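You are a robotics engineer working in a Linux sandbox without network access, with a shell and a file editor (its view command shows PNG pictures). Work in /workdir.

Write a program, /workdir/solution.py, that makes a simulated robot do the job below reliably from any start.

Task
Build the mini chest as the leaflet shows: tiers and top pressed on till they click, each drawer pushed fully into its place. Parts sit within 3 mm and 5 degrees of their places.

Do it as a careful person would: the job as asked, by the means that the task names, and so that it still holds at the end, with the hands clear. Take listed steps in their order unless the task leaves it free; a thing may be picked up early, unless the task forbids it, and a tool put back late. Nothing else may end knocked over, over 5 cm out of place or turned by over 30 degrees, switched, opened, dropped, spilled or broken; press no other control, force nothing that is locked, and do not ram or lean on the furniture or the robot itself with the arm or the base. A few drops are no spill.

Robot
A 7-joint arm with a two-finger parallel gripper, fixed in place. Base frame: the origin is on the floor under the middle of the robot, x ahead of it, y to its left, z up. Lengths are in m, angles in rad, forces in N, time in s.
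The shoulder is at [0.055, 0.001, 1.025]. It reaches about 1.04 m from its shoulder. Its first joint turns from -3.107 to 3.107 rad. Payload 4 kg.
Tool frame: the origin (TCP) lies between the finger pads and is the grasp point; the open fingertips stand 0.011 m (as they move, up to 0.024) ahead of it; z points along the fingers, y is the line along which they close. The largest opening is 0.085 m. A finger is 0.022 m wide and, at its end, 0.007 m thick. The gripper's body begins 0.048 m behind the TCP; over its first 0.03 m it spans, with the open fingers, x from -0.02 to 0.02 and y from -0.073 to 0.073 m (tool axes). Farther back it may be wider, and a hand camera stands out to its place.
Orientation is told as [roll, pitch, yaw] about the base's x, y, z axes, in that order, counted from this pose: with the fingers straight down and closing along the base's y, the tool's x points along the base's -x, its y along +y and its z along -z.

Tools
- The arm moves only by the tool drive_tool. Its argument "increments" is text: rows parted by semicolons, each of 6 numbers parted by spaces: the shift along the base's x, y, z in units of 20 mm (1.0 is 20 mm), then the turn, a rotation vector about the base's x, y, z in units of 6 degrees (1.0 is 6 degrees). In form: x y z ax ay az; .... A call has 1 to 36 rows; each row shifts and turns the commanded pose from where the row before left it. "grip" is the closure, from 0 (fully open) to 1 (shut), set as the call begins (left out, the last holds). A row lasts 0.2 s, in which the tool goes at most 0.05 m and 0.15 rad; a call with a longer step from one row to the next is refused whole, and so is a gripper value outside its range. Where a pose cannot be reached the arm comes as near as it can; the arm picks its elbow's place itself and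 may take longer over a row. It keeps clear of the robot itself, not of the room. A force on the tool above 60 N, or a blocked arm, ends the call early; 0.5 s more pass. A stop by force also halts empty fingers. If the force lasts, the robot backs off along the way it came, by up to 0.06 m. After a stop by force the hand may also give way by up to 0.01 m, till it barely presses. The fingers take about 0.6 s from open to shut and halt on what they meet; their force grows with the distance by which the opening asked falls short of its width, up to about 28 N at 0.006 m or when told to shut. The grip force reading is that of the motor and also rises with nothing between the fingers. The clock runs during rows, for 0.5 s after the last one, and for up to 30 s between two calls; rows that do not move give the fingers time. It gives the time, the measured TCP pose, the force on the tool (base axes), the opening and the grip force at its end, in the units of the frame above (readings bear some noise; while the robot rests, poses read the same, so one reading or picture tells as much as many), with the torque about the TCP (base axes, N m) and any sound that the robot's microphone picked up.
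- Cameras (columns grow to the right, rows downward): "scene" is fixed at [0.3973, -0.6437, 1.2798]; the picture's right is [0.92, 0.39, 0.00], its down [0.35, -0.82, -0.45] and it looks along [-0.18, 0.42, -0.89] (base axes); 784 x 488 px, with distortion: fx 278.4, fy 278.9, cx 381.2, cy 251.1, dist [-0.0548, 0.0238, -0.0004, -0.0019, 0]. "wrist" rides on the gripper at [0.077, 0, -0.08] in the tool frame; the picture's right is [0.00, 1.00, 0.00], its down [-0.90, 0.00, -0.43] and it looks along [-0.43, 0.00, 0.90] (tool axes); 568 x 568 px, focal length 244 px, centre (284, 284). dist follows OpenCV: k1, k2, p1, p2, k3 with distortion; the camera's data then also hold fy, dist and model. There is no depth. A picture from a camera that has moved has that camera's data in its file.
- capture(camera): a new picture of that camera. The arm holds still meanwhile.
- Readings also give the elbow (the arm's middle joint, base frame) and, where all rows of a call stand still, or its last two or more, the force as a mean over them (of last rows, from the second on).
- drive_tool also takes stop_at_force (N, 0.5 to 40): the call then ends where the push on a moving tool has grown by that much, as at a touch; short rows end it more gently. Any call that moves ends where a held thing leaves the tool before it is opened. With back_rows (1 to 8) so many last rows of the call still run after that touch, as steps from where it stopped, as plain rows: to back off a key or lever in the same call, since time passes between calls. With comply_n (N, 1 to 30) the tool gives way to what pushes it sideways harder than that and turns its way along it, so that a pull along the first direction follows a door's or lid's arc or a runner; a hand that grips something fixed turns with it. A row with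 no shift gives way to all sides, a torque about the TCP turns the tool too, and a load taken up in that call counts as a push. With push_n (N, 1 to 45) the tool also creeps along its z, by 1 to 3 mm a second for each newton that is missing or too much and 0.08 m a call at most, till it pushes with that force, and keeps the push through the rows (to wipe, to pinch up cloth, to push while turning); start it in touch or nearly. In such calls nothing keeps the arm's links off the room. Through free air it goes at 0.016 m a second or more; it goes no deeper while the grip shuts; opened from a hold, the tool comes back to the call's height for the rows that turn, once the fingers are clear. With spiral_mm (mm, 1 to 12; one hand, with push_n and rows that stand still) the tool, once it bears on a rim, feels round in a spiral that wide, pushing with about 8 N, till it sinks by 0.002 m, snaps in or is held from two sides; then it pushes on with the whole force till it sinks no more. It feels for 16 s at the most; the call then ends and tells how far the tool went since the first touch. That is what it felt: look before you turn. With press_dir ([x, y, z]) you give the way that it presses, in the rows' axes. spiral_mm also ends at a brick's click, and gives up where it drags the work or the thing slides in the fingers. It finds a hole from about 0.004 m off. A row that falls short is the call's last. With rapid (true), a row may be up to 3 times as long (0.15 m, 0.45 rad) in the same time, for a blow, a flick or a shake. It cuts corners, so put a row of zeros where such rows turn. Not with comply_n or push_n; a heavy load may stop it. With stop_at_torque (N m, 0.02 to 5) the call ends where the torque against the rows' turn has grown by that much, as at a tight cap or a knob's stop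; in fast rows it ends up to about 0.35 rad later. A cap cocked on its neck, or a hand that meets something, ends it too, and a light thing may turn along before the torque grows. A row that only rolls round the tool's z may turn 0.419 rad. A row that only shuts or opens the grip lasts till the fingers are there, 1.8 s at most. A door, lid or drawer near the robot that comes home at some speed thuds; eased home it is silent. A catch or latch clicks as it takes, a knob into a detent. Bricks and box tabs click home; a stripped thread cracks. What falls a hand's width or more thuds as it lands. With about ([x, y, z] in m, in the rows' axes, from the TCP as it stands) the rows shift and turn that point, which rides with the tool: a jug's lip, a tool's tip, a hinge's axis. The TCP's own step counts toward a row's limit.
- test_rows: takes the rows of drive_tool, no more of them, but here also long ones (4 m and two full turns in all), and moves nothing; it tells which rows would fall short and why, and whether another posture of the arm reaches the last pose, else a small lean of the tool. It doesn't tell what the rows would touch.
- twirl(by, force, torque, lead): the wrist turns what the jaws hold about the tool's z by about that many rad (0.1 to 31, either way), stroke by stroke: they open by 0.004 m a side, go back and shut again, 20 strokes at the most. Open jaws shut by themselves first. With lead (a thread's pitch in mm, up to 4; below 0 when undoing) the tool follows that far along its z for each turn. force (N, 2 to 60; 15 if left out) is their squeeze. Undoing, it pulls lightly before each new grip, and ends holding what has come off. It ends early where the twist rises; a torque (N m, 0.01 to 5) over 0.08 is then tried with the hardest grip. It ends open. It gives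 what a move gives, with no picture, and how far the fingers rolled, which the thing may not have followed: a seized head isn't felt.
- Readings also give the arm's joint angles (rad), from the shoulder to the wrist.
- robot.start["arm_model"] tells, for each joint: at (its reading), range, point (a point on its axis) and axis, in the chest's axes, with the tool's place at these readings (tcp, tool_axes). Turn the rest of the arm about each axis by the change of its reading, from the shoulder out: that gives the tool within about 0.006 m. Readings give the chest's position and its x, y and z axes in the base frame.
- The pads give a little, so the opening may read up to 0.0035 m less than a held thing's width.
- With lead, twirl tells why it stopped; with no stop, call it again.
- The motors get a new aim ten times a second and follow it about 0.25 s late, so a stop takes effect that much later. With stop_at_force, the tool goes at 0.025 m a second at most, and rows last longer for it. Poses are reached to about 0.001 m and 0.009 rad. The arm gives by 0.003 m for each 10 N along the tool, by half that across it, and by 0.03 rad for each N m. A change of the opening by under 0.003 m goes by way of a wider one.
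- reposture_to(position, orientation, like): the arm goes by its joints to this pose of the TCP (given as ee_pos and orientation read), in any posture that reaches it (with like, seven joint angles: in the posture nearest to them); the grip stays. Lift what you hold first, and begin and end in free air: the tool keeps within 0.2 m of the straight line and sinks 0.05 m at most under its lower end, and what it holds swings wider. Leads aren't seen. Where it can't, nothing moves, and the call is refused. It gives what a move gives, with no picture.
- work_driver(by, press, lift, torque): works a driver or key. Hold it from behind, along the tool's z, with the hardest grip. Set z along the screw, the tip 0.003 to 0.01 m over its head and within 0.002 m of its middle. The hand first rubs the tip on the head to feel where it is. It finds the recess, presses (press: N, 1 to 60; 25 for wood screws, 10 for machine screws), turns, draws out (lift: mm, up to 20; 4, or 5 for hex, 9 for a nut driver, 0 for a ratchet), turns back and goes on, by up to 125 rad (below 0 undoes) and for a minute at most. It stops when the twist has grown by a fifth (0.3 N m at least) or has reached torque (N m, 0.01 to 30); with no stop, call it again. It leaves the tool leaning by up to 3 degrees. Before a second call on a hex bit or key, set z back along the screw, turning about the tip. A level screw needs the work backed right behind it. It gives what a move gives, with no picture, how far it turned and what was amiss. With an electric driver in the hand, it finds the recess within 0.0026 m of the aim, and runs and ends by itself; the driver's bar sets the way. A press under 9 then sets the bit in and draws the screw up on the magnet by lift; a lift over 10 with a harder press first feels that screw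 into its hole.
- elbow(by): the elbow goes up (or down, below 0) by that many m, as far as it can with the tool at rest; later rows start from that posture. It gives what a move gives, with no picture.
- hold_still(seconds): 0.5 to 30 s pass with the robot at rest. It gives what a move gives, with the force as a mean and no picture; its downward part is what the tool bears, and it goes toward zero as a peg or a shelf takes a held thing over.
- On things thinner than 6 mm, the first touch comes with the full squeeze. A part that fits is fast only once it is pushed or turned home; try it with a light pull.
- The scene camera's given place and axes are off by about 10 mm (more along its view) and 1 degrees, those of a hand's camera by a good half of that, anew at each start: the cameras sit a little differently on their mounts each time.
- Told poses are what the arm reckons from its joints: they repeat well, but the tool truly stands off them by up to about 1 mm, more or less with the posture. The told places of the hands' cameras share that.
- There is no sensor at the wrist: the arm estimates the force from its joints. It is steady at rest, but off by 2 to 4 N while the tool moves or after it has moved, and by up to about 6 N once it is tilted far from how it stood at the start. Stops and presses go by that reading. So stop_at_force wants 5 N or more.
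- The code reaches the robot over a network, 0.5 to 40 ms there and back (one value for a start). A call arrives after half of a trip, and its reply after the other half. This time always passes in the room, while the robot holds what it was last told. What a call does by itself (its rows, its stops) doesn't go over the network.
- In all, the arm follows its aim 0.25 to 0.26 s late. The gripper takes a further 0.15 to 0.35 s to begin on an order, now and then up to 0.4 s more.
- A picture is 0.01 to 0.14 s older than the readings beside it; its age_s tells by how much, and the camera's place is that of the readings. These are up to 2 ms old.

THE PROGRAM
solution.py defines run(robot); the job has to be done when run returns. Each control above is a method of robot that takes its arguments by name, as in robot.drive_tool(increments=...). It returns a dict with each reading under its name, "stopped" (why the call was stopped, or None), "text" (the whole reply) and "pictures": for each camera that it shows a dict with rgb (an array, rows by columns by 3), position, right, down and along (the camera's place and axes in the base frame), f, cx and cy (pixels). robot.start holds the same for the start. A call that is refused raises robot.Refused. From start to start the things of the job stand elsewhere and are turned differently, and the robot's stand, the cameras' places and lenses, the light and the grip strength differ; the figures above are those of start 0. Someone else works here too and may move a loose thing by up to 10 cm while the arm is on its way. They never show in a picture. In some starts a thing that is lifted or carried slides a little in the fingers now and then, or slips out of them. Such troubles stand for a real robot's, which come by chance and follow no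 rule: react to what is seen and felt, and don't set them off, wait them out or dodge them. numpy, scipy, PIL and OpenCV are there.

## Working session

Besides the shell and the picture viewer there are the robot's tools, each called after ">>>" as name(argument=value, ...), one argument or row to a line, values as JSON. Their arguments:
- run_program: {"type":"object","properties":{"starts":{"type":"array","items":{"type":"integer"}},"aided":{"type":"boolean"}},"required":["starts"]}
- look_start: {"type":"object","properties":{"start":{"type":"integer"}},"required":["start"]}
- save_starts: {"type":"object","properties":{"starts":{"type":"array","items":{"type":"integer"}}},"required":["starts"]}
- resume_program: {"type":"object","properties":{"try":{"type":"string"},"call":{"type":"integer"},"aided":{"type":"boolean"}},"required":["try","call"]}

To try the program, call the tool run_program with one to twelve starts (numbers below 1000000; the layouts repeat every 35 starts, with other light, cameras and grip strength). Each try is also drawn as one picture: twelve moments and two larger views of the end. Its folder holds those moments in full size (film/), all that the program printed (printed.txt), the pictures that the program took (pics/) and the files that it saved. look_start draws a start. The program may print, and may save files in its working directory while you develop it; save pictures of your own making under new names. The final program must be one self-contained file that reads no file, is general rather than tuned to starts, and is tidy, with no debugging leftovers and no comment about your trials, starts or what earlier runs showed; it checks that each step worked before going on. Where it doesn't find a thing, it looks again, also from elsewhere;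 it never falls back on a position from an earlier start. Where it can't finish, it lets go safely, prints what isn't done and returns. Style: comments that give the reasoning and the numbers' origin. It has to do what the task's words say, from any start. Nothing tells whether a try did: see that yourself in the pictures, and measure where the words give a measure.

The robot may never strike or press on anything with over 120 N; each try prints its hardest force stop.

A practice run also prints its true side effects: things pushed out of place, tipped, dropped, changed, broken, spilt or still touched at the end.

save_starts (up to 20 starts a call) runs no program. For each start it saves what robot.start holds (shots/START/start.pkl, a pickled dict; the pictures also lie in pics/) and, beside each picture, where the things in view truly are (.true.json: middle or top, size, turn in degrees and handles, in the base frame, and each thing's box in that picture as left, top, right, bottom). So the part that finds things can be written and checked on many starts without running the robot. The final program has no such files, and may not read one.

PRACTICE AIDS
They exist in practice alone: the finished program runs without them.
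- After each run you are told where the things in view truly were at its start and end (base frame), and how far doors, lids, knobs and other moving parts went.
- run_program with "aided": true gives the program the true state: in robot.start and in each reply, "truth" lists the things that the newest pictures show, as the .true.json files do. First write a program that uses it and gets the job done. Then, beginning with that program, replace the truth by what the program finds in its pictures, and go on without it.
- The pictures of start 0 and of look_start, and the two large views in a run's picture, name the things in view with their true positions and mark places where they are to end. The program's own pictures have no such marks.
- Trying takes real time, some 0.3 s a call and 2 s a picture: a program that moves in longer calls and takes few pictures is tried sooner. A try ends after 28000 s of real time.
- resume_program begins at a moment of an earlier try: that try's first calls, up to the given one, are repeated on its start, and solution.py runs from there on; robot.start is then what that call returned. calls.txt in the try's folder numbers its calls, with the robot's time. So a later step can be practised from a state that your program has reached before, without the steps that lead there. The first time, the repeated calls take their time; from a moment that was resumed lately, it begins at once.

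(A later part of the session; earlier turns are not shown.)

>>> run_program(
  starts=[116,118,109,120,121,122,123,124,125,126,127,128],
)

```text
start 116: the program ran to its end; ended at 568 s after 331 calls; force stops 0; side effects: none; picture: runs/045_start116/film.png
truly, at the start (base frame, m): little yellow drawer middle [0.653, -0.471, 0.741], turned 54.0 degrees; little white drawer middle [0.41, 0.023, 0.744], turned 148.0 degrees; little orange drawer middle [0.489, 0.237, 0.744], turned 155.0 degrees; little yellow drawer middle [0.332, 0.238, 0.743], turned -2.0 degrees; little white drawer middle [0.362, -0.439, 0.744], turned 37.0 degrees; little orange drawer middle [0.51, -0.385, 0.744], turned 11.0 degrees; purple drawer tier middle [0.405, -0.196, 0.752], turned 21.0 degrees; teal drawer tier middle [0.68, 0.251, 0.75], turned -6.0 degrees; pink drawer tier middle [0.575, -0.237, 0.752], turned -90.0 degrees; trinket top middle [0.575, 0.095, 0.738], turned 0.0 degrees; drawer plinth middle [0.56, -0.065, 0.739], turned -90.0 degrees; blue project board middle [0.5, -0.065, 0.729], turned -90.0 degrees; mini chest leaflet middle [0.791, -0.082, 0.853], turned -92.0 degrees
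truly, at the end (base frame, m): little yellow drawer middle [0.554, -0.096, 0.801], turned -90.0 degrees; little white drawer middle [0.554, -0.095, 0.761], turned -90.0 degrees; little orange drawer middle [0.554, -0.096, 0.842], turned -90.0 degrees; little yellow drawer middle [0.554, -0.035, 0.761], turned -89.0 degrees; little white drawer middle [0.554, -0.036, 0.842], turned -90.0 degrees; little orange drawer middle [0.554, -0.035, 0.801], turned -90.0 degrees; purple drawer tier middle [0.561, -0.066, 0.766], turned -90.0 degrees; teal drawer tier middle [0.561, -0.066, 0.806], turned -90.0 degrees; pink drawer tier middle [0.561, -0.066, 0.846], turned -90.0 degrees; trinket top middle [0.561, -0.066, 0.872], turned -90.0 degrees; blue project board middle [0.5, -0.065, 0.729], turned -90.0 degrees; drawer plinth middle [0.561, -0.066, 0.739], turned -90.0 degrees; mini chest leaflet middle [0.791, -0.082, 0.853], turned -92.0 degrees
left drawer of row 1: the white drawer lies otherwise than it seemed
left drawer of row 1: the yellow drawer lies otherwise than it seemed
The chest is built.
joints 4 0

start 118: the program ran to its end; ended at 520 s after 321 calls; force stops 0; side effects: none; picture: runs/045_start118/film.png
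truly, at the start (base frame, m): little yellow drawer middle [0.316, -0.736, 0.744], turned -32.0 degrees; little white drawer middle [0.576, -0.169, 0.744], turned -162.0 degrees; little orange drawer middle [0.656, -0.287, 0.744], turned -161.0 degrees; little yellow drawer middle [0.673, -0.1, 0.744], turned -38.0 degrees; little white drawer middle [0.118, -0.57, 0.741], turned 114.0 degrees; little orange drawer middle [0.255, -0.594, 0.744], turned 135.0 degrees; purple drawer tier middle [0.32, -0.406, 0.752], turned 7.0 degrees; teal drawer tier middle [0.822, -0.207, 0.752], turned 135.0 degrees; pink drawer tier middle [0.416, -0.539, 0.752], turned -135.0 degrees; trinket top middle [0.449, -0.283, 0.738], turned -159.0 degrees; blue project board middle [0.485, -0.364, 0.729], turned -135.0 degrees; drawer plinth middle [0.527, -0.406, 0.739], turned -135.0 degrees
truly, at the end (base frame, m): little yellow drawer middle [0.501, -0.423, 0.801], turned -135.0 degrees; little white drawer middle [0.501, -0.423, 0.761], turned -135.0 degrees; little orange drawer middle [0.501, -0.423, 0.842], turned -135.0 degrees; little yellow drawer middle [0.544, -0.38, 0.761], turned -135.0 degrees; little white drawer middle [0.544, -0.38, 0.842], turned -135.0 degrees; little orange drawer middle [0.544, -0.38, 0.801], turned -135.0 degrees; purple drawer tier middle [0.528, -0.407, 0.766], turned -135.0 degrees; teal drawer tier middle [0.528, -0.407, 0.806], turned -135.0 degrees; pink drawer tier middle [0.528, -0.407, 0.846], turned -135.0 degrees; trinket top middle [0.528, -0.407, 0.872], turned 45.0 degrees; blue project board middle [0.485, -0.364, 0.729], turned -135.0 degrees; drawer plinth middle [0.528, -0.407, 0.739], turned -135.0 degrees; mini chest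 leaflet middle [0.66, -0.58, 0.853], turned -135.0 degrees
left drawer of row 2: the orange drawer slipped out of the fingers
The chest is built.
joints 4 0

start 109: the program ran to its end; ended at 636 s after 406 calls; force stops 0; side effects: none; picture: runs/045_start109/film.png
truly, at the start (base frame, m): little yellow drawer middle [0.211, -0.741, 0.744], turned 70.0 degrees; little white drawer middle [0.362, -0.323, 0.744], turned 112.0 degrees; little orange drawer middle [0.629, -0.191, 0.744], turned -45.0 degrees; little yellow drawer middle [0.587, -0.097, 0.744], turned -126.0 degrees; little white drawer middle [0.148, -0.52, 0.744], turned -58.0 degrees; little orange drawer middle [0.097, -0.622, 0.744], turned 57.0 degrees; purple drawer tier middle [0.292, -0.444, 0.752], turned -66.0 degrees; teal drawer tier middle [0.743, -0.332, 0.752], turned 124.0 degrees; pink drawer tier middle [0.345, -0.609, 0.752], turned -135.0 degrees; trinket top middle [0.58, -0.375, 0.738], turned -45.0 degrees; hand vacuum power button middle [-0.354, -0.465, 1.052], slid to -0.0 (shut 0.0, open 0.002); hand vacuum middle [-0.418, -0.417, 0.976], turned -37.0 degrees
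truly, at the end (base frame, m): little yellow drawer middle [0.431, -0.494, 0.801], turned -135.0 degrees; little white drawer middle [0.431, -0.494, 0.761], turned -135.0 degrees; little orange drawer middle [0.431, -0.494, 0.842], turned -135.0 degrees; little yellow drawer middle [0.473, -0.452, 0.761], turned -135.0 degrees; little white drawer middle [0.473, -0.451, 0.842], turned -135.0 degrees; little orange drawer middle [0.474, -0.451, 0.801], turned -135.0 degrees; purple drawer tier middle [0.457, -0.478, 0.766], turned -135.0 degrees; teal drawer tier middle [0.457, -0.478, 0.806], turned -135.0 degrees; pink drawer tier middle [0.457, -0.478, 0.846], turned -135.0 degrees; trinket top middle [0.457, -0.478, 0.872], turned 45.0 degrees; blue project board middle [0.414, -0.435, 0.729], turned -135.0 degrees; drawer plinth middle [0.457, -0.478, 0.739], turned -135.0 degrees; mini chest leaflet middle [0.615, -0.632, 0.853], turned -137.0 degrees
truly, parts that move: hand vacuum power button slides from 0 (shut) to 2 (open) mm: -0 at the start, -0 to -0 on the way, -0 at the end
left drawer of row 1: the yellow drawer does not sit in the fingers as it was taken
left drawer of row 2: the orange drawer does not sit in the fingers as it was taken
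left drawer of row 3: the white drawer slipped out of the fingers
The chest is built.
joints 4 0

start 120: the program ran to its end; ended at 478 s after 296 calls; force stops 0; side effects: none; picture: runs/045_start120/film.png
truly, at the start (base frame, m): little yellow drawer middle [0.189, -0.778, 0.744], turned -36.0 degrees; little white drawer middle [0.395, -0.204, 0.744], turned -128.0 degrees; little orange drawer middle [0.558, -0.191, 0.744], turned -45.0 degrees; little yellow drawer middle [0.5, -0.08, 0.744], turned 53.0 degrees; little white drawer middle [0.044, -0.566, 0.744], turned -120.0 degrees; little orange drawer middle [0.047, -0.731, 0.74], turned 168.0 degrees; purple drawer tier middle [0.135, -0.507, 0.752], turned -40.0 degrees; teal drawer tier middle [0.678, -0.301, 0.752], turned -22.0 degrees; pink drawer tier middle [0.266, -0.616, 0.752], turned -45.0 degrees; trinket top middle [0.509, -0.375, 0.738], turned -45.0 degrees; blue project board middle [0.343, -0.435, 0.729], turned -135.0 degrees; drawer plinth middle [0.386, -0.477, 0.739], turned -135.0 degrees
truly, at the end (base frame, m): little yellow drawer middle [0.36, -0.494, 0.801], turned -135.0 degrees; little white drawer middle [0.403, -0.452, 0.842], turned -135.0 degrees; little orange drawer middle [0.403, -0.451, 0.801], turned -135.0 degrees; little yellow drawer middle [0.403, -0.451, 0.761], turned -135.0 degrees; little white drawer middle [0.36, -0.493, 0.761], turned -135.0 degrees; little orange drawer middle [0.361, -0.493, 0.842], turned -135.0 degrees; purple drawer tier middle [0.386, -0.477, 0.766], turned -135.0 degrees; teal drawer tier middle [0.386, -0.477, 0.806], turned -135.0 degrees; pink drawer tier middle [0.386, -0.477, 0.846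], turned -135.0 degrees; trinket top middle [0.386, -0.477, 0.872], turned 45.0 degrees; blue project board middle [0.343, -0.435, 0.729], turned -135.0 degrees; drawer plinth middle [0.386, -0.477, 0.739], turned -135.0 degrees; mini chest leaflet middle [0.56, -0.613, 0.853], turned -134.0 degrees
The chest is built.
joints 4 0

start 121: the program ran to its end; ended at 639 s after 408 calls; force stops 0; side effects: none; picture: runs/045_start121/film.png
truly, at the start (base frame, m): little yellow drawer middle [0.201, -0.795, 0.744], turned 68.0 degrees; little white drawer middle [0.427, -0.279, 0.744], turned -42.0 degrees; little orange drawer middle [0.594, -0.226, 0.744], turned -45.0 degrees; little yellow drawer middle [0.512, -0.165, 0.744], turned 5.0 degrees; little white drawer middle [0.014, -0.644, 0.744], turned -54.0 degrees; little orange drawer middle [0.306, -0.607, 0.744], turned 140.0 degrees; purple drawer tier middle [0.207, -0.542, 0.752], turned -135.0 degrees; teal drawer tier middle [0.695, -0.348, 0.752], turned -52.0 degrees; pink drawer tier middle [0.325, -0.401, 0.752], turned 62.0 degrees; trinket top middle [0.545, -0.41, 0.738], turned -45.0 degrees; blue project board middle [0.378, -0.47, 0.729], turned -135.0 degrees; drawer plinth middle [0.421, -0.512, 0.739], turned -135.0 degrees
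truly, at the end (base frame, m): little yellow drawer middle [0.395, -0.529, 0.801], turned -135.0 degrees; little white drawer middle [0.395, -0.529, 0.761], turned -135.0 degrees; little orange drawer middle [0.438, -0.487, 0.801], turned -135.0 degrees; little yellow drawer middle [0.438, -0.487, 0.761], turned -135.0 degrees; little white drawer middle [0.438, -0.487, 0.842], turned -135.0 degrees; little orange drawer middle [0.395, -0.529, 0.842], turned -135.0 degrees; purple drawer tier middle [0.421, -0.513, 0.766], turned -135.0 degrees; teal drawer tier middle [0.421, -0.513, 0.806], turned -135.0 degrees; pink drawer tier middle [0.421, -0.513, 0.846], turned -135.0 degrees; trinket top middle [0.421, -0.513, 0.872], turned 45.0 degrees; blue project board middle [0.379, -0.47, 0.729], turned -135.0 degrees; drawer plinth middle [0.421, -0.513, 0.739], turned -135.0 degrees; mini chest leaflet middle [0.559, -0.695, 0.853], turned -140.0 degrees
teal tier: the teal tier slipped out of the fingers
pink tier: the pink tier slipped out of the fingers
pink tier: the pink tier slipped out of the fingers
left drawer of row 1: the yellow drawer does not sit in the fingers as it was taken
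left drawer of row 1: the yellow drawer lies otherwise than it seemed
right drawer of row 2: the yellow drawer slipped out of the fingers
right drawer of row 2: the yellow drawer does not sit in the fingers as it was taken
The chest is built.
joints 4 0

start 122: the program ran to its end; ended at 543 s after 323 calls; force stops 0; side effects: none; picture: runs/045_start122/film.png
truly, at the start (base frame, m): little yellow drawer middle [0.171, -0.792, 0.744], turned 130.0 degrees; little white drawer middle [0.377, -0.211, 0.744], turned -151.0 degrees; little orange drawer middle [0.285, -0.337, 0.744], turned -81.0 degrees; little yellow drawer middle [0.442, -0.142, 0.744], turned -126.0 degrees; little white drawer middle [0.002, -0.593, 0.744], turned 151.0 degrees; little orange drawer middle [0.082, -0.653, 0.744], turned -63.0 degrees; purple drawer tier middle [0.141, -0.49, 0.752], turned 139.0 degrees; teal drawer tier middle [0.656, -0.305, 0.752], turned 147.0 degrees; pink drawer tier middle [0.275, -0.609, 0.752], turned -135.0 degrees; trinket top middle [0.509, -0.375, 0.738], turned -45.0 degrees
truly, at the end (base frame, m): little yellow drawer middle [0.36, -0.494, 0.801], turned -135.0 degrees; little white drawer middle [0.36, -0.494, 0.761], turned -135.0 degrees; little orange drawer middle [0.403, -0.451, 0.801], turned -135.0 degrees; little yellow drawer middle [0.402, -0.451, 0.761], turned -135.0 degrees; little white drawer middle [0.403, -0.451, 0.842], turned -135.0 degrees; little orange drawer middle [0.36, -0.494, 0.842], turned -135.0 degrees; purple drawer tier middle [0.386, -0.478, 0.766], turned -135.0 degrees; teal drawer tier middle [0.386, -0.478, 0.806], turned -135.0 degrees; pink drawer tier middle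 [0.386, -0.478, 0.846], turned -135.0 degrees; trinket top middle [0.386, -0.478, 0.872], turned 45.0 degrees; blue project board middle [0.343, -0.435, 0.729], turned -135.0 degrees; drawer plinth middle [0.386, -0.478, 0.739], turned -135.0 degrees; mini chest leaflet middle [0.527, -0.649, 0.853], turned -137.0 degrees
right drawer of row 2: the yellow drawer lies otherwise than it seemed
The chest is built.
joints 4 0

start 123: the program ran to its end; ended at 490 s after 304 calls; force stops 0; side effects: none; picture: runs/045_start123/film.png
truly, at the start (base frame, m): little yellow drawer middle [0.215, -0.779, 0.744], turned -161.0 degrees; little white drawer middle [0.318, -0.25, 0.744], turned -167.0 degrees; little orange drawer middle [0.476, -0.194, 0.744], turned 20.0 degrees; little yellow drawer middle [0.584, -0.138, 0.744], turned 51.0 degrees; little white drawer middle [0.068, -0.52, 0.744], turned -29.0 degrees; little orange drawer middle [0.133, -0.65, 0.744], turned 10.0 degrees; purple drawer tier middle [0.235, -0.43, 0.752], turned 144.0 degrees; teal drawer tier middle [0.66, -0.245, 0.752], turned -135.0 degrees; pink drawer tier middle [0.3, -0.584, 0.752], turned -115.0 degrees; trinket top middle [0.545, -0.339, 0.738], turned -45.0 degrees; blue project board middle [0.378, -0.399, 0.729], turned -135.0 degrees; drawer plinth middle [0.421, -0.442, 0.739], turned -135.0 degrees; mini chest leaflet middle [0.569, -0.59, 0.853], turned -135.0 degrees
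truly, at the end (base frame, m): little yellow drawer middle [0.395, -0.459, 0.801], turned -135.0 degrees; little white drawer middle [0.396, -0.458, 0.761], turned -135.0 degrees; little orange drawer middle [0.438, -0.416, 0.801], turned -135.0 degrees; little yellow drawer middle [0.438, -0.415, 0.761], turned -135.0 degrees; little white drawer middle [0.438, -0.416, 0.842], turned -135.0 degrees; little orange drawer middle [0.395, -0.459, 0.842], turned -135.0 degrees; purple drawer tier middle [0.422, -0.442, 0.766], turned -135.0 degrees; teal drawer tier middle [0.422, -0.442, 0.806], turned -135.0 degrees; pink drawer tier middle [0.422, -0.442, 0.846], turned -135.0 degrees; trinket top middle [0.422, -0.442, 0.872], turned 45.0 degrees; blue project board middle [0.378, -0.399, 0.729], turned -135.0 degrees; drawer plinth middle [0.422, -0.442, 0.739], turned -135.0 degrees; mini chest leaflet middle [0.569, -0.59, 0.853], turned -135.0 degrees
purple tier: the purple tier lies otherwise than it seemed
The chest is built.
joints 4 0

start 124: the program ran to its end; ended at 594 s after 364 calls; force stops 0; side effects: none; picture: runs/045_start124/film.png
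truly, at the start (base frame, m): little yellow drawer middle [0.685, 0.284, 0.741], turned -94.0 degrees; little white drawer middle [0.263, 0.318, 0.744], turned 113.0 degrees; little orange drawer middle [0.05, 0.629, 0.744], turned 45.0 degrees; little yellow drawer middle [-0.04, 0.595, 0.744], turned -45.0 degrees; little white drawer middle [0.507, 0.032, 0.74], turned 113.0 degrees; little orange drawer middle [0.569, 0.127, 0.742], turned -137.0 degrees; purple drawer tier middle [0.366, 0.242, 0.752], turned -45.0 degrees; teal drawer tier middle [0.173, 0.749, 0.752], turned -115.0 degrees; pink drawer tier middle [0.468, 0.345, 0.752], turned -45.0 degrees; trinket top middle [0.174, 0.426, 0.738], turned 148.0 degrees; blue project board middle [0.294, 0.414, 0.729], turned -45.0 degrees; drawer plinth middle [0.336, 0.456, 0.739], turned -45.0 degrees; mini chest leaflet middle [0.511, 0.613, 0.853], turned -43.0 degrees
truly, at the end (base frame, m): little yellow drawer middle [0.311, 0.473, 0.761], turned -45.0 degrees; little white drawer middle [0.353, 0.43, 0.761], turned -46.0 degrees; little orange drawer middle [0.311, 0.473, 0.801], turned -45.0 degrees; little yellow drawer middle [0.354, 0.43, 0.801], turned -45.0 degrees; little white drawer middle [0.31, 0.473, 0.842], turned -45.0 degrees; little orange drawer middle [0.353, 0.43, 0.842], turned -45.0 degrees; purple drawer tier middle [0.337, 0.456, 0.766], turned -45.0 degrees; teal drawer tier middle [0.337, 0.456, 0.806], turned -45.0 degrees; pink drawer tier middle [0.337, 0.456, 0.846], turned -45.0 degrees; trinket top middle [0.337, 0.456, 0.872], turned -45.0 degrees; blue project board middle [0.294, 0.414, 0.729], turned -45.0 degrees; drawer plinth middle [0.337, 0.456, 0.739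], turned -45.0 degrees; mini chest leaflet middle [0.511, 0.613, 0.853], turned -43.0 degrees
right drawer of row 2: the yellow drawer does not sit in the fingers as it was taken
right drawer of row 3: the orange drawer does not show where it was
The chest is built.
joints 4 0

start 125: the program ran to its end; ended at 511 s after 312 calls; force stops 0; side effects: none; picture: runs/045_start125/film.png
truly, at the start (base frame, m): little yellow drawer middle [0.259, -0.662, 0.744], turned 61.0 degrees; little white drawer middle [0.386, -0.172, 0.744], turned 106.0 degrees; little orange drawer middle [0.629, -0.05, 0.744], turned -45.0 degrees; little yellow drawer middle [0.47, -0.026, 0.744], turned -102.0 degrees; little white drawer middle [0.13, -0.372, 0.744], turned 108.0 degrees; little orange drawer middle [0.118, -0.613, 0.735], turned -126.0 degrees; purple drawer tier middle [0.286, -0.257, 0.752], turned -34.0 degrees; teal drawer tier middle [0.716, -0.173, 0.752], turned -42.0 degrees; pink drawer tier middle [0.299, -0.442, 0.752], turned -40.0 degrees; trinket top middle [0.58, -0.233, 0.738], turned -45.0 degrees; blue project board middle [0.414, -0.293, 0.729], turned -135.0 degrees; drawer plinth middle [0.456, -0.336, 0.739], turned -135.0 degrees
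truly, at the end (base frame, m): little yellow drawer middle [0.43, -0.353, 0.801], turned -135.0 degrees; little white drawer middle [0.431, -0.353, 0.761], turned -135.0 degrees; little orange drawer middle [0.474, -0.309, 0.801], turned -135.0 degrees; little yellow drawer middle [0.473, -0.31, 0.761], turned -135.0 degrees; little white drawer middle [0.473, -0.31, 0.842], turned -135.0 degrees; little orange drawer middle [0.431, -0.352, 0.842], turned -135.0 degrees; purple drawer tier middle [0.457, -0.336, 0.766], turned -135.0 degrees; teal drawer tier middle [0.457, -0.336, 0.806], turned -135.0 degrees; pink drawer tier middle [0.457, -0.336, 0.846], turned -135.0 degrees; trinket top middle [0.457, -0.336, 0.872], turned 45.0 degrees; blue project board middle [0.414, -0.293, 0.729], turned -135.0 degrees; drawer plinth middle [0.457, -0.336, 0.739], turned -135.0 degrees; mini chest leaflet middle [0.605, -0.484, 0.853], turned -135.0 degrees
The chest is built.
joints 4 0

start 126: the program ran to its end; ended at 577 s after 351 calls; force stops 0; side effects: none; picture: runs/045_start126/film.png
truly, at the start (base frame, m): little yellow drawer middle [0.088, -0.819, 0.735], turned 61.0 degrees; little white drawer middle [0.292, -0.369, 0.744], turned 6.0 degrees; little orange drawer middle [0.4, -0.277, 0.744], turned -148.0 degrees; little yellow drawer middle [0.452, -0.09, 0.743], turned 128.0 degrees; little white drawer middle [0.035, -0.624, 0.744], turned 131.0 degrees; little orange drawer middle [0.114, -0.664, 0.744], turned 135.0 degrees; purple drawer tier middle [0.19, -0.473, 0.752], turned 27.0 degrees; teal drawer tier middle [0.716, -0.324, 0.75], turned 127.0 degrees; pink drawer tier middle [0.275, -0.609, 0.752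], turned -135.0 degrees; trinket top middle [0.509, -0.375, 0.738], turned -45.0 degrees; blue project board middle [0.343, -0.435, 0.729], turned -135.0 degrees; drawer plinth middle [0.386, -0.477, 0.739], turned -135.0 degrees
truly, at the end (base frame, m): little yellow drawer middle [0.36, -0.494, 0.801], turned -135.0 degrees; little white drawer middle [0.36, -0.494, 0.761], turned -135.0 degrees; little orange drawer middle [0.36, -0.494, 0.842], turned -135.0 degrees; little yellow drawer middle [0.403, -0.451, 0.761], turned -135.0 degrees; little white drawer middle [0.403, -0.451, 0.842], turned -135.0 degrees; little orange drawer middle [0.403, -0.451, 0.801], turned -135.0 degrees; purple drawer tier middle [0.386, -0.477, 0.766], turned -135.0 degrees; teal drawer tier middle [0.386, -0.477, 0.806], turned -135.0 degrees; pink drawer tier middle [0.386, -0.477, 0.846], turned -135.0 degrees; trinket top middle [0.386, -0.477, 0.872], turned 45.0 degrees; blue project board middle [0.343, -0.435, 0.729], turned -135.0 degrees; drawer plinth middle [0.386, -0.477, 0.739], turned -135.0 degrees; mini chest leaflet middle [0.534, -0.625, 0.853], turned -135.0 degrees
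purple tier: the purple tier lies otherwise than it seemed
pink tier: the pink tier slipped out of the fingers
pink tier: the pink tier lies otherwise than it seemed
The chest is built.
joints 4 0

start 127: the program ran to its end; ended at 503 s after 305 calls; force stops 0; side effects: none; picture: runs/045_start127/film.png
truly, at the start (base frame, m): little yellow drawer middle [0.26, -0.76, 0.742], turned -22.0 degrees; little white drawer middle [0.393, -0.258, 0.744], turned -138.0 degrees; little orange drawer middle [0.521, -0.207, 0.744], turned -44.0 degrees; little yellow drawer middle [0.494, -0.08, 0.744], turned -139.0 degrees; little white drawer middle [-0.003, -0.573, 0.743], turned 116.0 degrees; little orange drawer middle [0.097, -0.473, 0.744], turned -44.0 degrees; purple drawer tier middle [0.253, -0.371, 0.752], turned -121.0 degrees; teal drawer tier middle [0.66, -0.245, 0.752], turned -135.0 degrees; pink drawer tier middle [0.309, -0.56, 0.752], turned -40.0 degrees; trinket top middle [0.545, -0.339, 0.738], turned -45.0 degrees; drawer plinth middle [0.421, -0.442, 0.739], turned -135.0 degrees; blue project board middle [0.378, -0.399, 0.729], turned -135.0 degrees; mini chest leaflet middle [0.569, -0.622, 0.853], turned -138.0 degrees
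truly, at the end (base frame, m): little yellow drawer middle [0.396, -0.459, 0.801], turned -135.0 degrees; little white drawer middle [0.438, -0.416, 0.842], turned -135.0 degrees; little orange drawer middle [0.438, -0.415, 0.801], turned -135.0 degrees; little yellow drawer middle [0.438, -0.416, 0.761], turned -135.0 degrees; little white drawer middle [0.395, -0.459, 0.761], turned -135.0 degrees; little orange drawer middle [0.396, -0.458, 0.842], turned -135.0 degrees; purple drawer tier middle [0.422, -0.442, 0.766], turned -135.0 degrees; teal drawer tier middle [0.422, -0.442, 0.806], turned -135.0 degrees; pink drawer tier middle [0.422, -0.442, 0.846], turned -135.0 degrees; trinket top middle [0.422, -0.442, 0.872], turned 45.0 degrees; blue project board middle [0.378, -0.399, 0.729], turned -135.0 degrees; drawer plinth middle [0.422, -0.442, 0.739], turned -135.0 degrees; mini chest leaflet middle [0.569, -0.622, 0.853], turned -138.0 degrees
The chest is built.
joints 4 0

start 128: the program ran to its end; ended at 582 s after 365 calls; force stops 0; side effects: none; picture: runs/045_start128/film.png
truly, at the start (base frame, m): little yellow drawer middle [0.369, -0.733, 0.742], turned -180.0 degrees; little white drawer middle [0.546, -0.202, 0.744], turned 12.0 degrees; little orange drawer middle [0.7, -0.12, 0.744], turned -45.0 degrees; little yellow drawer middle [0.583, -0.072, 0.744], turned -77.0 degrees; little white drawer middle [0.446, -0.318, 0.744], turned 51.0 degrees; little orange drawer middle [0.286, -0.471, 0.744], turned 101.0 degrees; purple drawer tier middle [0.145, -0.549, 0.752], turned 30.0 degrees; teal drawer tier middle [0.771, -0.217, 0.752], turned -63.0 degrees; pink drawer tier middle [0.416, -0.539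, 0.752], turned -135.0 degrees; trinket top middle [0.651, -0.304, 0.738], turned -45.0 degrees; blue project board middle [0.485, -0.364, 0.729], turned -135.0 degrees; drawer plinth middle [0.527, -0.406, 0.739], turned -135.0 degrees
truly, at the end (base frame, m): little yellow drawer middle [0.501, -0.424, 0.801], turned -135.0 degrees; little white drawer middle [0.544, -0.381, 0.842], turned -135.0 degrees; little orange drawer middle [0.543, -0.381, 0.801], turned -135.0 degrees; little yellow drawer middle [0.544, -0.38, 0.761], turned -135.0 degrees; little white drawer middle [0.501, -0.424, 0.761], turned -135.0 degrees; little orange drawer middle [0.501, -0.424, 0.842], turned -135.0 degrees; purple drawer tier middle [0.527, -0.407, 0.766], turned -135.0 degrees; teal drawer tier middle [0.527, -0.407, 0.806], turned -135.0 degrees; pink drawer tier middle [0.527, -0.407, 0.846], turned -135.0 degrees; trinket top middle [0.527, -0.407, 0.872], turned 45.0 degrees; blue project board middle [0.485, -0.364, 0.729], turned -135.0 degrees; drawer plinth middle [0.527, -0.407, 0.739], turned -135.0 degrees; mini chest leaflet middle [0.67, -0.565, 0.853], turned -136.0 degrees
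purple tier: the purple tier slipped out of the fingers
left drawer of row 3: the white drawer slipped out of the fingers
right drawer of row 3: the orange drawer slipped out of the fingers
The chest is built.
joints 4 0
```

```bash
cd /workdir && cp -r src src_045 && cat src/a_head.py
```

```text
"""Builds the mini chest: three tiers and the top on the plinth, then six drawers.

Every part is found by its colour and measured by fitting a model of its edges to
pictures of the hand camera, which is first calibrated on the plinth. A part is
measured again in the fingers just before it goes into its place, so neither a
crooked grip nor a slide on the way matters. Grips and paths are chosen by testing
a model of the hand against everything that has been seen.

Poses are 4 x 4 matrices. A part's frame has its origin in the middle of its
underside, x to the right as seen from its front, y to its back and z up.
"""

import contextlib
import copy
import itertools
from collections import namedtuple
from functools import lru_cache

import cv2
import numpy as np
from scipy.optimize import least_squares
from scipy.spatial import ConvexHull
from scipy.spatial.transform import Rotation

MM = 0.001
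DEG = np.pi / 180

# The leaflet, from the bottom up: each tier with its left and its right drawer.
LEAFLET = (("purple", "yellow", "white"),
           ("teal", "orange", "yellow"),
           ("pink", "white", "orange"))


class Trouble(Exception):
    """A step did not go as it should; the message says what was seen or felt."""


# ---------------------------------------------------------------------------
# Poses
# ---------------------------------------------------------------------------

def pose(rotation=np.eye(3), origin=(0, 0, 0)):
    T = np.eye(4)
    T[:3, :3], T[:3, 3] = rotation, origin
    return T


def shift(x=0.0, y=0.0, z=0.0):
    return pose(origin=(x, y, z))


def turn(axes, angles):
    return pose(Rotation.from_euler(axes, angles).as_matrix())


def inverse(T):
    return pose(T[:3, :3].T, -T[:3, :3].T @ T[:3, 3])


def apply(T, points):
    return points @ T[:3, :3].T + T[:3, 3]


def nudge(six):
    """The pose for a shift and a rotation vector."""
    return pose(Rotation.from_rotvec(six[3:]).as_matrix(), six[:3])


def offset(A, B):
    """Shift and rotation vector that lead from A to B, in A's axes."""
    D = inverse(A) @ B
    return np.r_[D[:3, 3], Rotation.from_matrix(D[:3, :3]).as_rotvec()]


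def raised(T, height):
    return shift(z=height) @ T


def wrap(angle):
    return (angle + np.pi) % (2 * np.pi) - np.pi


def spread(x, y, z, roll, pitch, yaw):
    """How far a pose may be off, given in mm and degrees."""
    return np.r_[np.array([x, y, z]) * MM, np.array([roll, pitch, yaw]) * DEG]


FINGERS_DOWN = pose(np.diag([-1.0, 1.0, -1.0]))
HALF_TURN = turn("z", np.pi)


def pointing(heading, lean=0.0):
    """Fingers down but leaning towards `heading`; the camera rides on the other side."""
    return turn("ZY", (heading, -lean)) @ FINGERS_DOWN


# ---------------------------------------------------------------------------
# The parts. Sizes are in mm, as measured in close pictures from several sides.
# ---------------------------------------------------------------------------

# A colour is a line in the plane (log R/G, log B/G): from washed out by glare to
# deep in shade, as read from white-balanced pictures of each part.
TINTS = {"board": ((-0.14, 0.18), (-0.20, 0.26)), "wood": ((0.12, -0.25), (0.18, -0.35)),
         "white": ((-0.05, 0.02), (0.05, -0.10)), "yellow": ((0.07, -0.45), (0.25, -1.80)),
         "orange": ((0.28, -0.22), (0.78, -1.50)), "purple": ((0.06, 0.24), (0.33, 0.80)),
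         "teal": ((-0.30, -0.02), (-1.60, -0.10)), "pink": ((0.16, 0.07), (0.85, 0.19))}
COLOURS = list(TINTS)

TABLE_HEIGHT = 0.73  # a table's usual height; it only aims the first look
PLINTH_HEIGHT, TIER_HEIGHT, PEG_HEIGHT = 14 * MM, 40 * MM, 6 * MM
HALF_DEPTH = 45 * MM       # from the middle of the chest to its face
BAY_X = 30.25 * MM         # middle of a bay, which is 55.5 mm wide for a drawer of 54
BAY_FLOOR = 3 * MM         # a bay is 32 mm high for a drawer of 30
DRAWER_HALF = 42.5 * MM    # half a drawer's length without its knob
DRAWER_HOME = -1.5 * MM    # y of a drawer that touches the back wall
KNOB = np.array([0, -53.5, 18]) * MM  # middle of the knob's face

# The bays in the leaflet's order: a name, the drawer's place in the chest, and its colour.
BAYS = [(f"{name} drawer of row {row + 1}",
         shift(side * BAY_X, DRAWER_HOME, PLINTH_HEIGHT + row * TIER_HEIGHT + BAY_FLOOR), colour)
        for row, (_, *colours) in enumerate(LEAFLET)
        for name, side, colour in zip(("left", "right"), (-1, 1), colours)]


def boxes(*rows):
    """Rows of (x0, x1, y0, y1, z0, z1) in mm, as an array [box, low or high, axis]."""
    return np.array(rows, float).reshape(-1, 3, 2).transpose(0, 2, 1) * MM


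def corners(box):
    return np.array(list(itertools.product(*box.T)))


def skin(solid, step):
    """Points all over the faces of some boxes."""
    points = []
    for low, high in solid:
        axes = [np.linspace(a, b, int(np.ceil((b - a) / step)) + 1) for a, b in zip(low, high)]
        grid = np.stack(np.meshgrid(*axes), -1).reshape(-1, 3)
        points.append(grid[((grid == low) | (grid == high)).any(1)])
    return np.concatenate(points)


def box_edges(solid, step=4 * MM):
    """Points on the outer edges of a union of boxes, and the edges' directions."""
    points, along = [], []
    for box, axis in itertools.product(solid, range(3)):
        length = box[1, axis] - box[0, axis]
        count = max(1, int(length / step))
        run = np.outer((np.arange(count) + 0.5) / count * length, np.eye(3)[axis])
        for corner in corners(box):
            if corner[axis] == box[0, axis]:
                points.append(corner + run)
                along += [axis] * count
    points, along = np.concatenate(points), np.array(along)
    # On an outer edge just one of the four quarters around it is filled.
    first, second = np.eye(3)[(along + 1) % 3], np.eye(3)[(along + 2) % 3]
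    filled = 0
    for a, b in itertools.product((-1e-4, 1e-4), repeat=2):
        probe = (points + a * first + b * second)[:, None]
        filled += ((probe > solid[:, 0]) & (probe < solid[:, 1])).all(2).any(1)
    keep = np.nonzero(filled == 1)[0]
    keep = keep[np.unique(np.round(points[keep] / 2e-3), axis=0, return_index=True)[1]]
    return points[keep], np.eye(3)[along[keep]]


class Shape:
    """Coloured boxes, and points on the edges that pictures show of them."""

    def __init__(self, solid, tints, points, along):
        self.solid, self.tints, self.points, self.along = solid, tints, points, along
        self.bounds = np.array([solid[:, 0].min(0), solid[:, 1].max(0)])
        tips = np.concatenate([corners(box) for box in solid])
        self.tips = tips[ConvexHull(tips).vertices]
        self.skin = skin(self.bounds[None], 8 * MM)

    @classmethod
    def of(cls, colour, walls, extras=(), rings=()):
        """`extras` only hide things; `rings` are round edges (y, z, radius) about y."""
        points, along = box_edges(boxes(*walls))
        angles = np.arange(0, 360, 15) * DEG
        cos, sin = np.cos(angles), np.sin(angles)
        for y, z, radius in rings:
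            ring = np.c_[radius * cos, np.full_like(cos, y), z + radius * sin] * MM
            points, along = np.r_[points, ring], np.r_[along, np.c_[-sin, 0 * cos, cos]]
        solid = boxes(*walls, *extras)
        return cls(solid, np.full(len(solid), COLOURS.index(colour)), points, along)

    def joined(self, other, origin=np.zeros(3)):
        return Shape(np.r_[self.solid, other.solid + origin], np.r_[self.tints, other.tints],
                     np.r_[self.points, other.points + origin], np.r_[self.along, other.along])


def pegs(z):
    return [(x - 2.5, x + 2.5, y - 2.5, y + 2.5, z, z + 6) for x in (-63, 63) for y in (-34, 34)]


def frame(height, floor):
    """What a tier and the top share: two sides, the divider, the back and the floor."""
    return [(-68, -58, -45, 45, 0, height), (58, 68, -45, 45, 0, height),
            (-2.5, 2.5, -45, 45, 0, height), (-68, 68, 41, 45, 0, height),
            (-68, 68, -45, 45, 0, floor)]


@lru_cache
def shape_of(kind, colour):
    if kind == "tier":
        return Shape.of(colour, frame(40, 3) + [(-68, 68, -45, -37, 35, 40)], pegs(40))
    if kind == "top":
        return Shape.of(colour, frame(18, 4) + [(-68, 68, -45, -41, 0, 18)])
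    walls = [(-27, -24, -42.5, 42.5, 0, 30), (24, 27, -42.5, 42.5, 0, 30),
             (-27, 27, -42.5, -39.5, 0, 30), (-27, 27, 39.5, 42.5, 0, 30),
             (-27, 27, -42.5, 42.5, 0, 3)]
    knob = [(-a, a, -53.4, -48.5, 18 - b, 18 + b) for a, b in ((6, 2), (4.5, 4.5), (2, 6))]
    return Shape.of(colour, walls, knob + [(-3, 3, -48.5, -42.5, 15, 21)],
                    rings=((-52.7, 18, 6.4), (-48.5, 18, 6.4)))


PLINTH = Shape.of("white", [(-68, 68, -45, 45, 0, 14)], pegs(14))
# Four wooden rails hold the plinth on the board, with half a millimetre of play.
JIG = Shape.of("wood", [(-54, 54, -52, -45.5, 0, 9), (-54, 54, 45.5, 52, 0, 9),
                        (-75, -68.5, -30, 30, 0, 9), (68.5, 75, -30, 30, 0, 9)])
# The board around the jig that it carries, and the table 9 mm below.
BOARD, TABLE = boxes((-380, 380, -220, 100, -9, 0), (-900, 900, -900, 900, -99, -9))
# The leaflet is an A3 sheet on a stand that leans it back. The box leaves room for the
# error of its measured place.
SHEET_HALF, SHEET_LEAN = 210 * MM, turn("x", -29 * DEG)
SHEET_BOX = boxes((-220, 220, -5, 200, -50, 310))[0]


class Part:
    """A part of the kit. `pose` is where it was last seen, `sure` whether that still holds."""

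    def __init__(self, kind, colour):
        self.kind, self.colour = kind, colour
        self.shape = shape_of(kind, colour)
        self.pose, self.sure, self.fallen = None, False, False
        self.seen_in, self.sharpness = None, 0.0  # the view that gave the pose, and how near and whole
        self.misses = 0   # how often it was looked for in vain
        self.lean = None  # for a drawer in its bay, a lean of the hand that has reached it there

    def __str__(self):
        return f"{self.colour} {self.kind}"


# ---------------------------------------------------------------------------
# The hand, in tool axes, from the robot's data and side views of it
# ---------------------------------------------------------------------------

MAX_GAP = 85 * MM


def tip_ahead(gap):
    """The fingertips swing on links of 57 mm: 24 mm ahead of the TCP shut, 11 mm open."""
    return 24 * MM - 57 * MM * (1 - np.sqrt(1 - ((gap / 2 - 5 * MM) / (57 * MM)) ** 2))


def finger_boxes(gap):
    """Tip, pad, knuckle and links of the finger on the +y side."""
    h, t = gap / 2 / MM, tip_ahead(gap) / MM
    return boxes((-11, 11, h, h + 8, t - 8, t), (-11, 11, h, h + 13, t - 37, t - 8),
                 (-20, 20, h, h + 29, t - 52, t - 37), (-20, 20, h - 8, max(50, h + 31), -50, t - 52))


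HAND_BODY = boxes((-20, 20, -73, 73, -100, -48),    # the gripper's flat body
                  (-38, 38, -25, 25, -260, -98),    # its round base and the wrist,
                  (-25, 25, -38, 38, -260, -98),    # as two crossed boxes
                  (35, 100, -18, 18, -118, -78),    # the camera on its stalk
                  (30, 72, -47, 47, -170, -134),    # the wrist's sensor bar
                  (-58, -30, -22, 22, -120, -80))   # the box opposite the camera
BODY_SKIN = skin(HAND_BODY, 13 * MM)


@lru_cache
def hand_skin(gap):
    finger = skin(finger_boxes(gap), 6 * MM)
    return np.r_[finger, finger * (1, -1, 1), BODY_SKIN]
```

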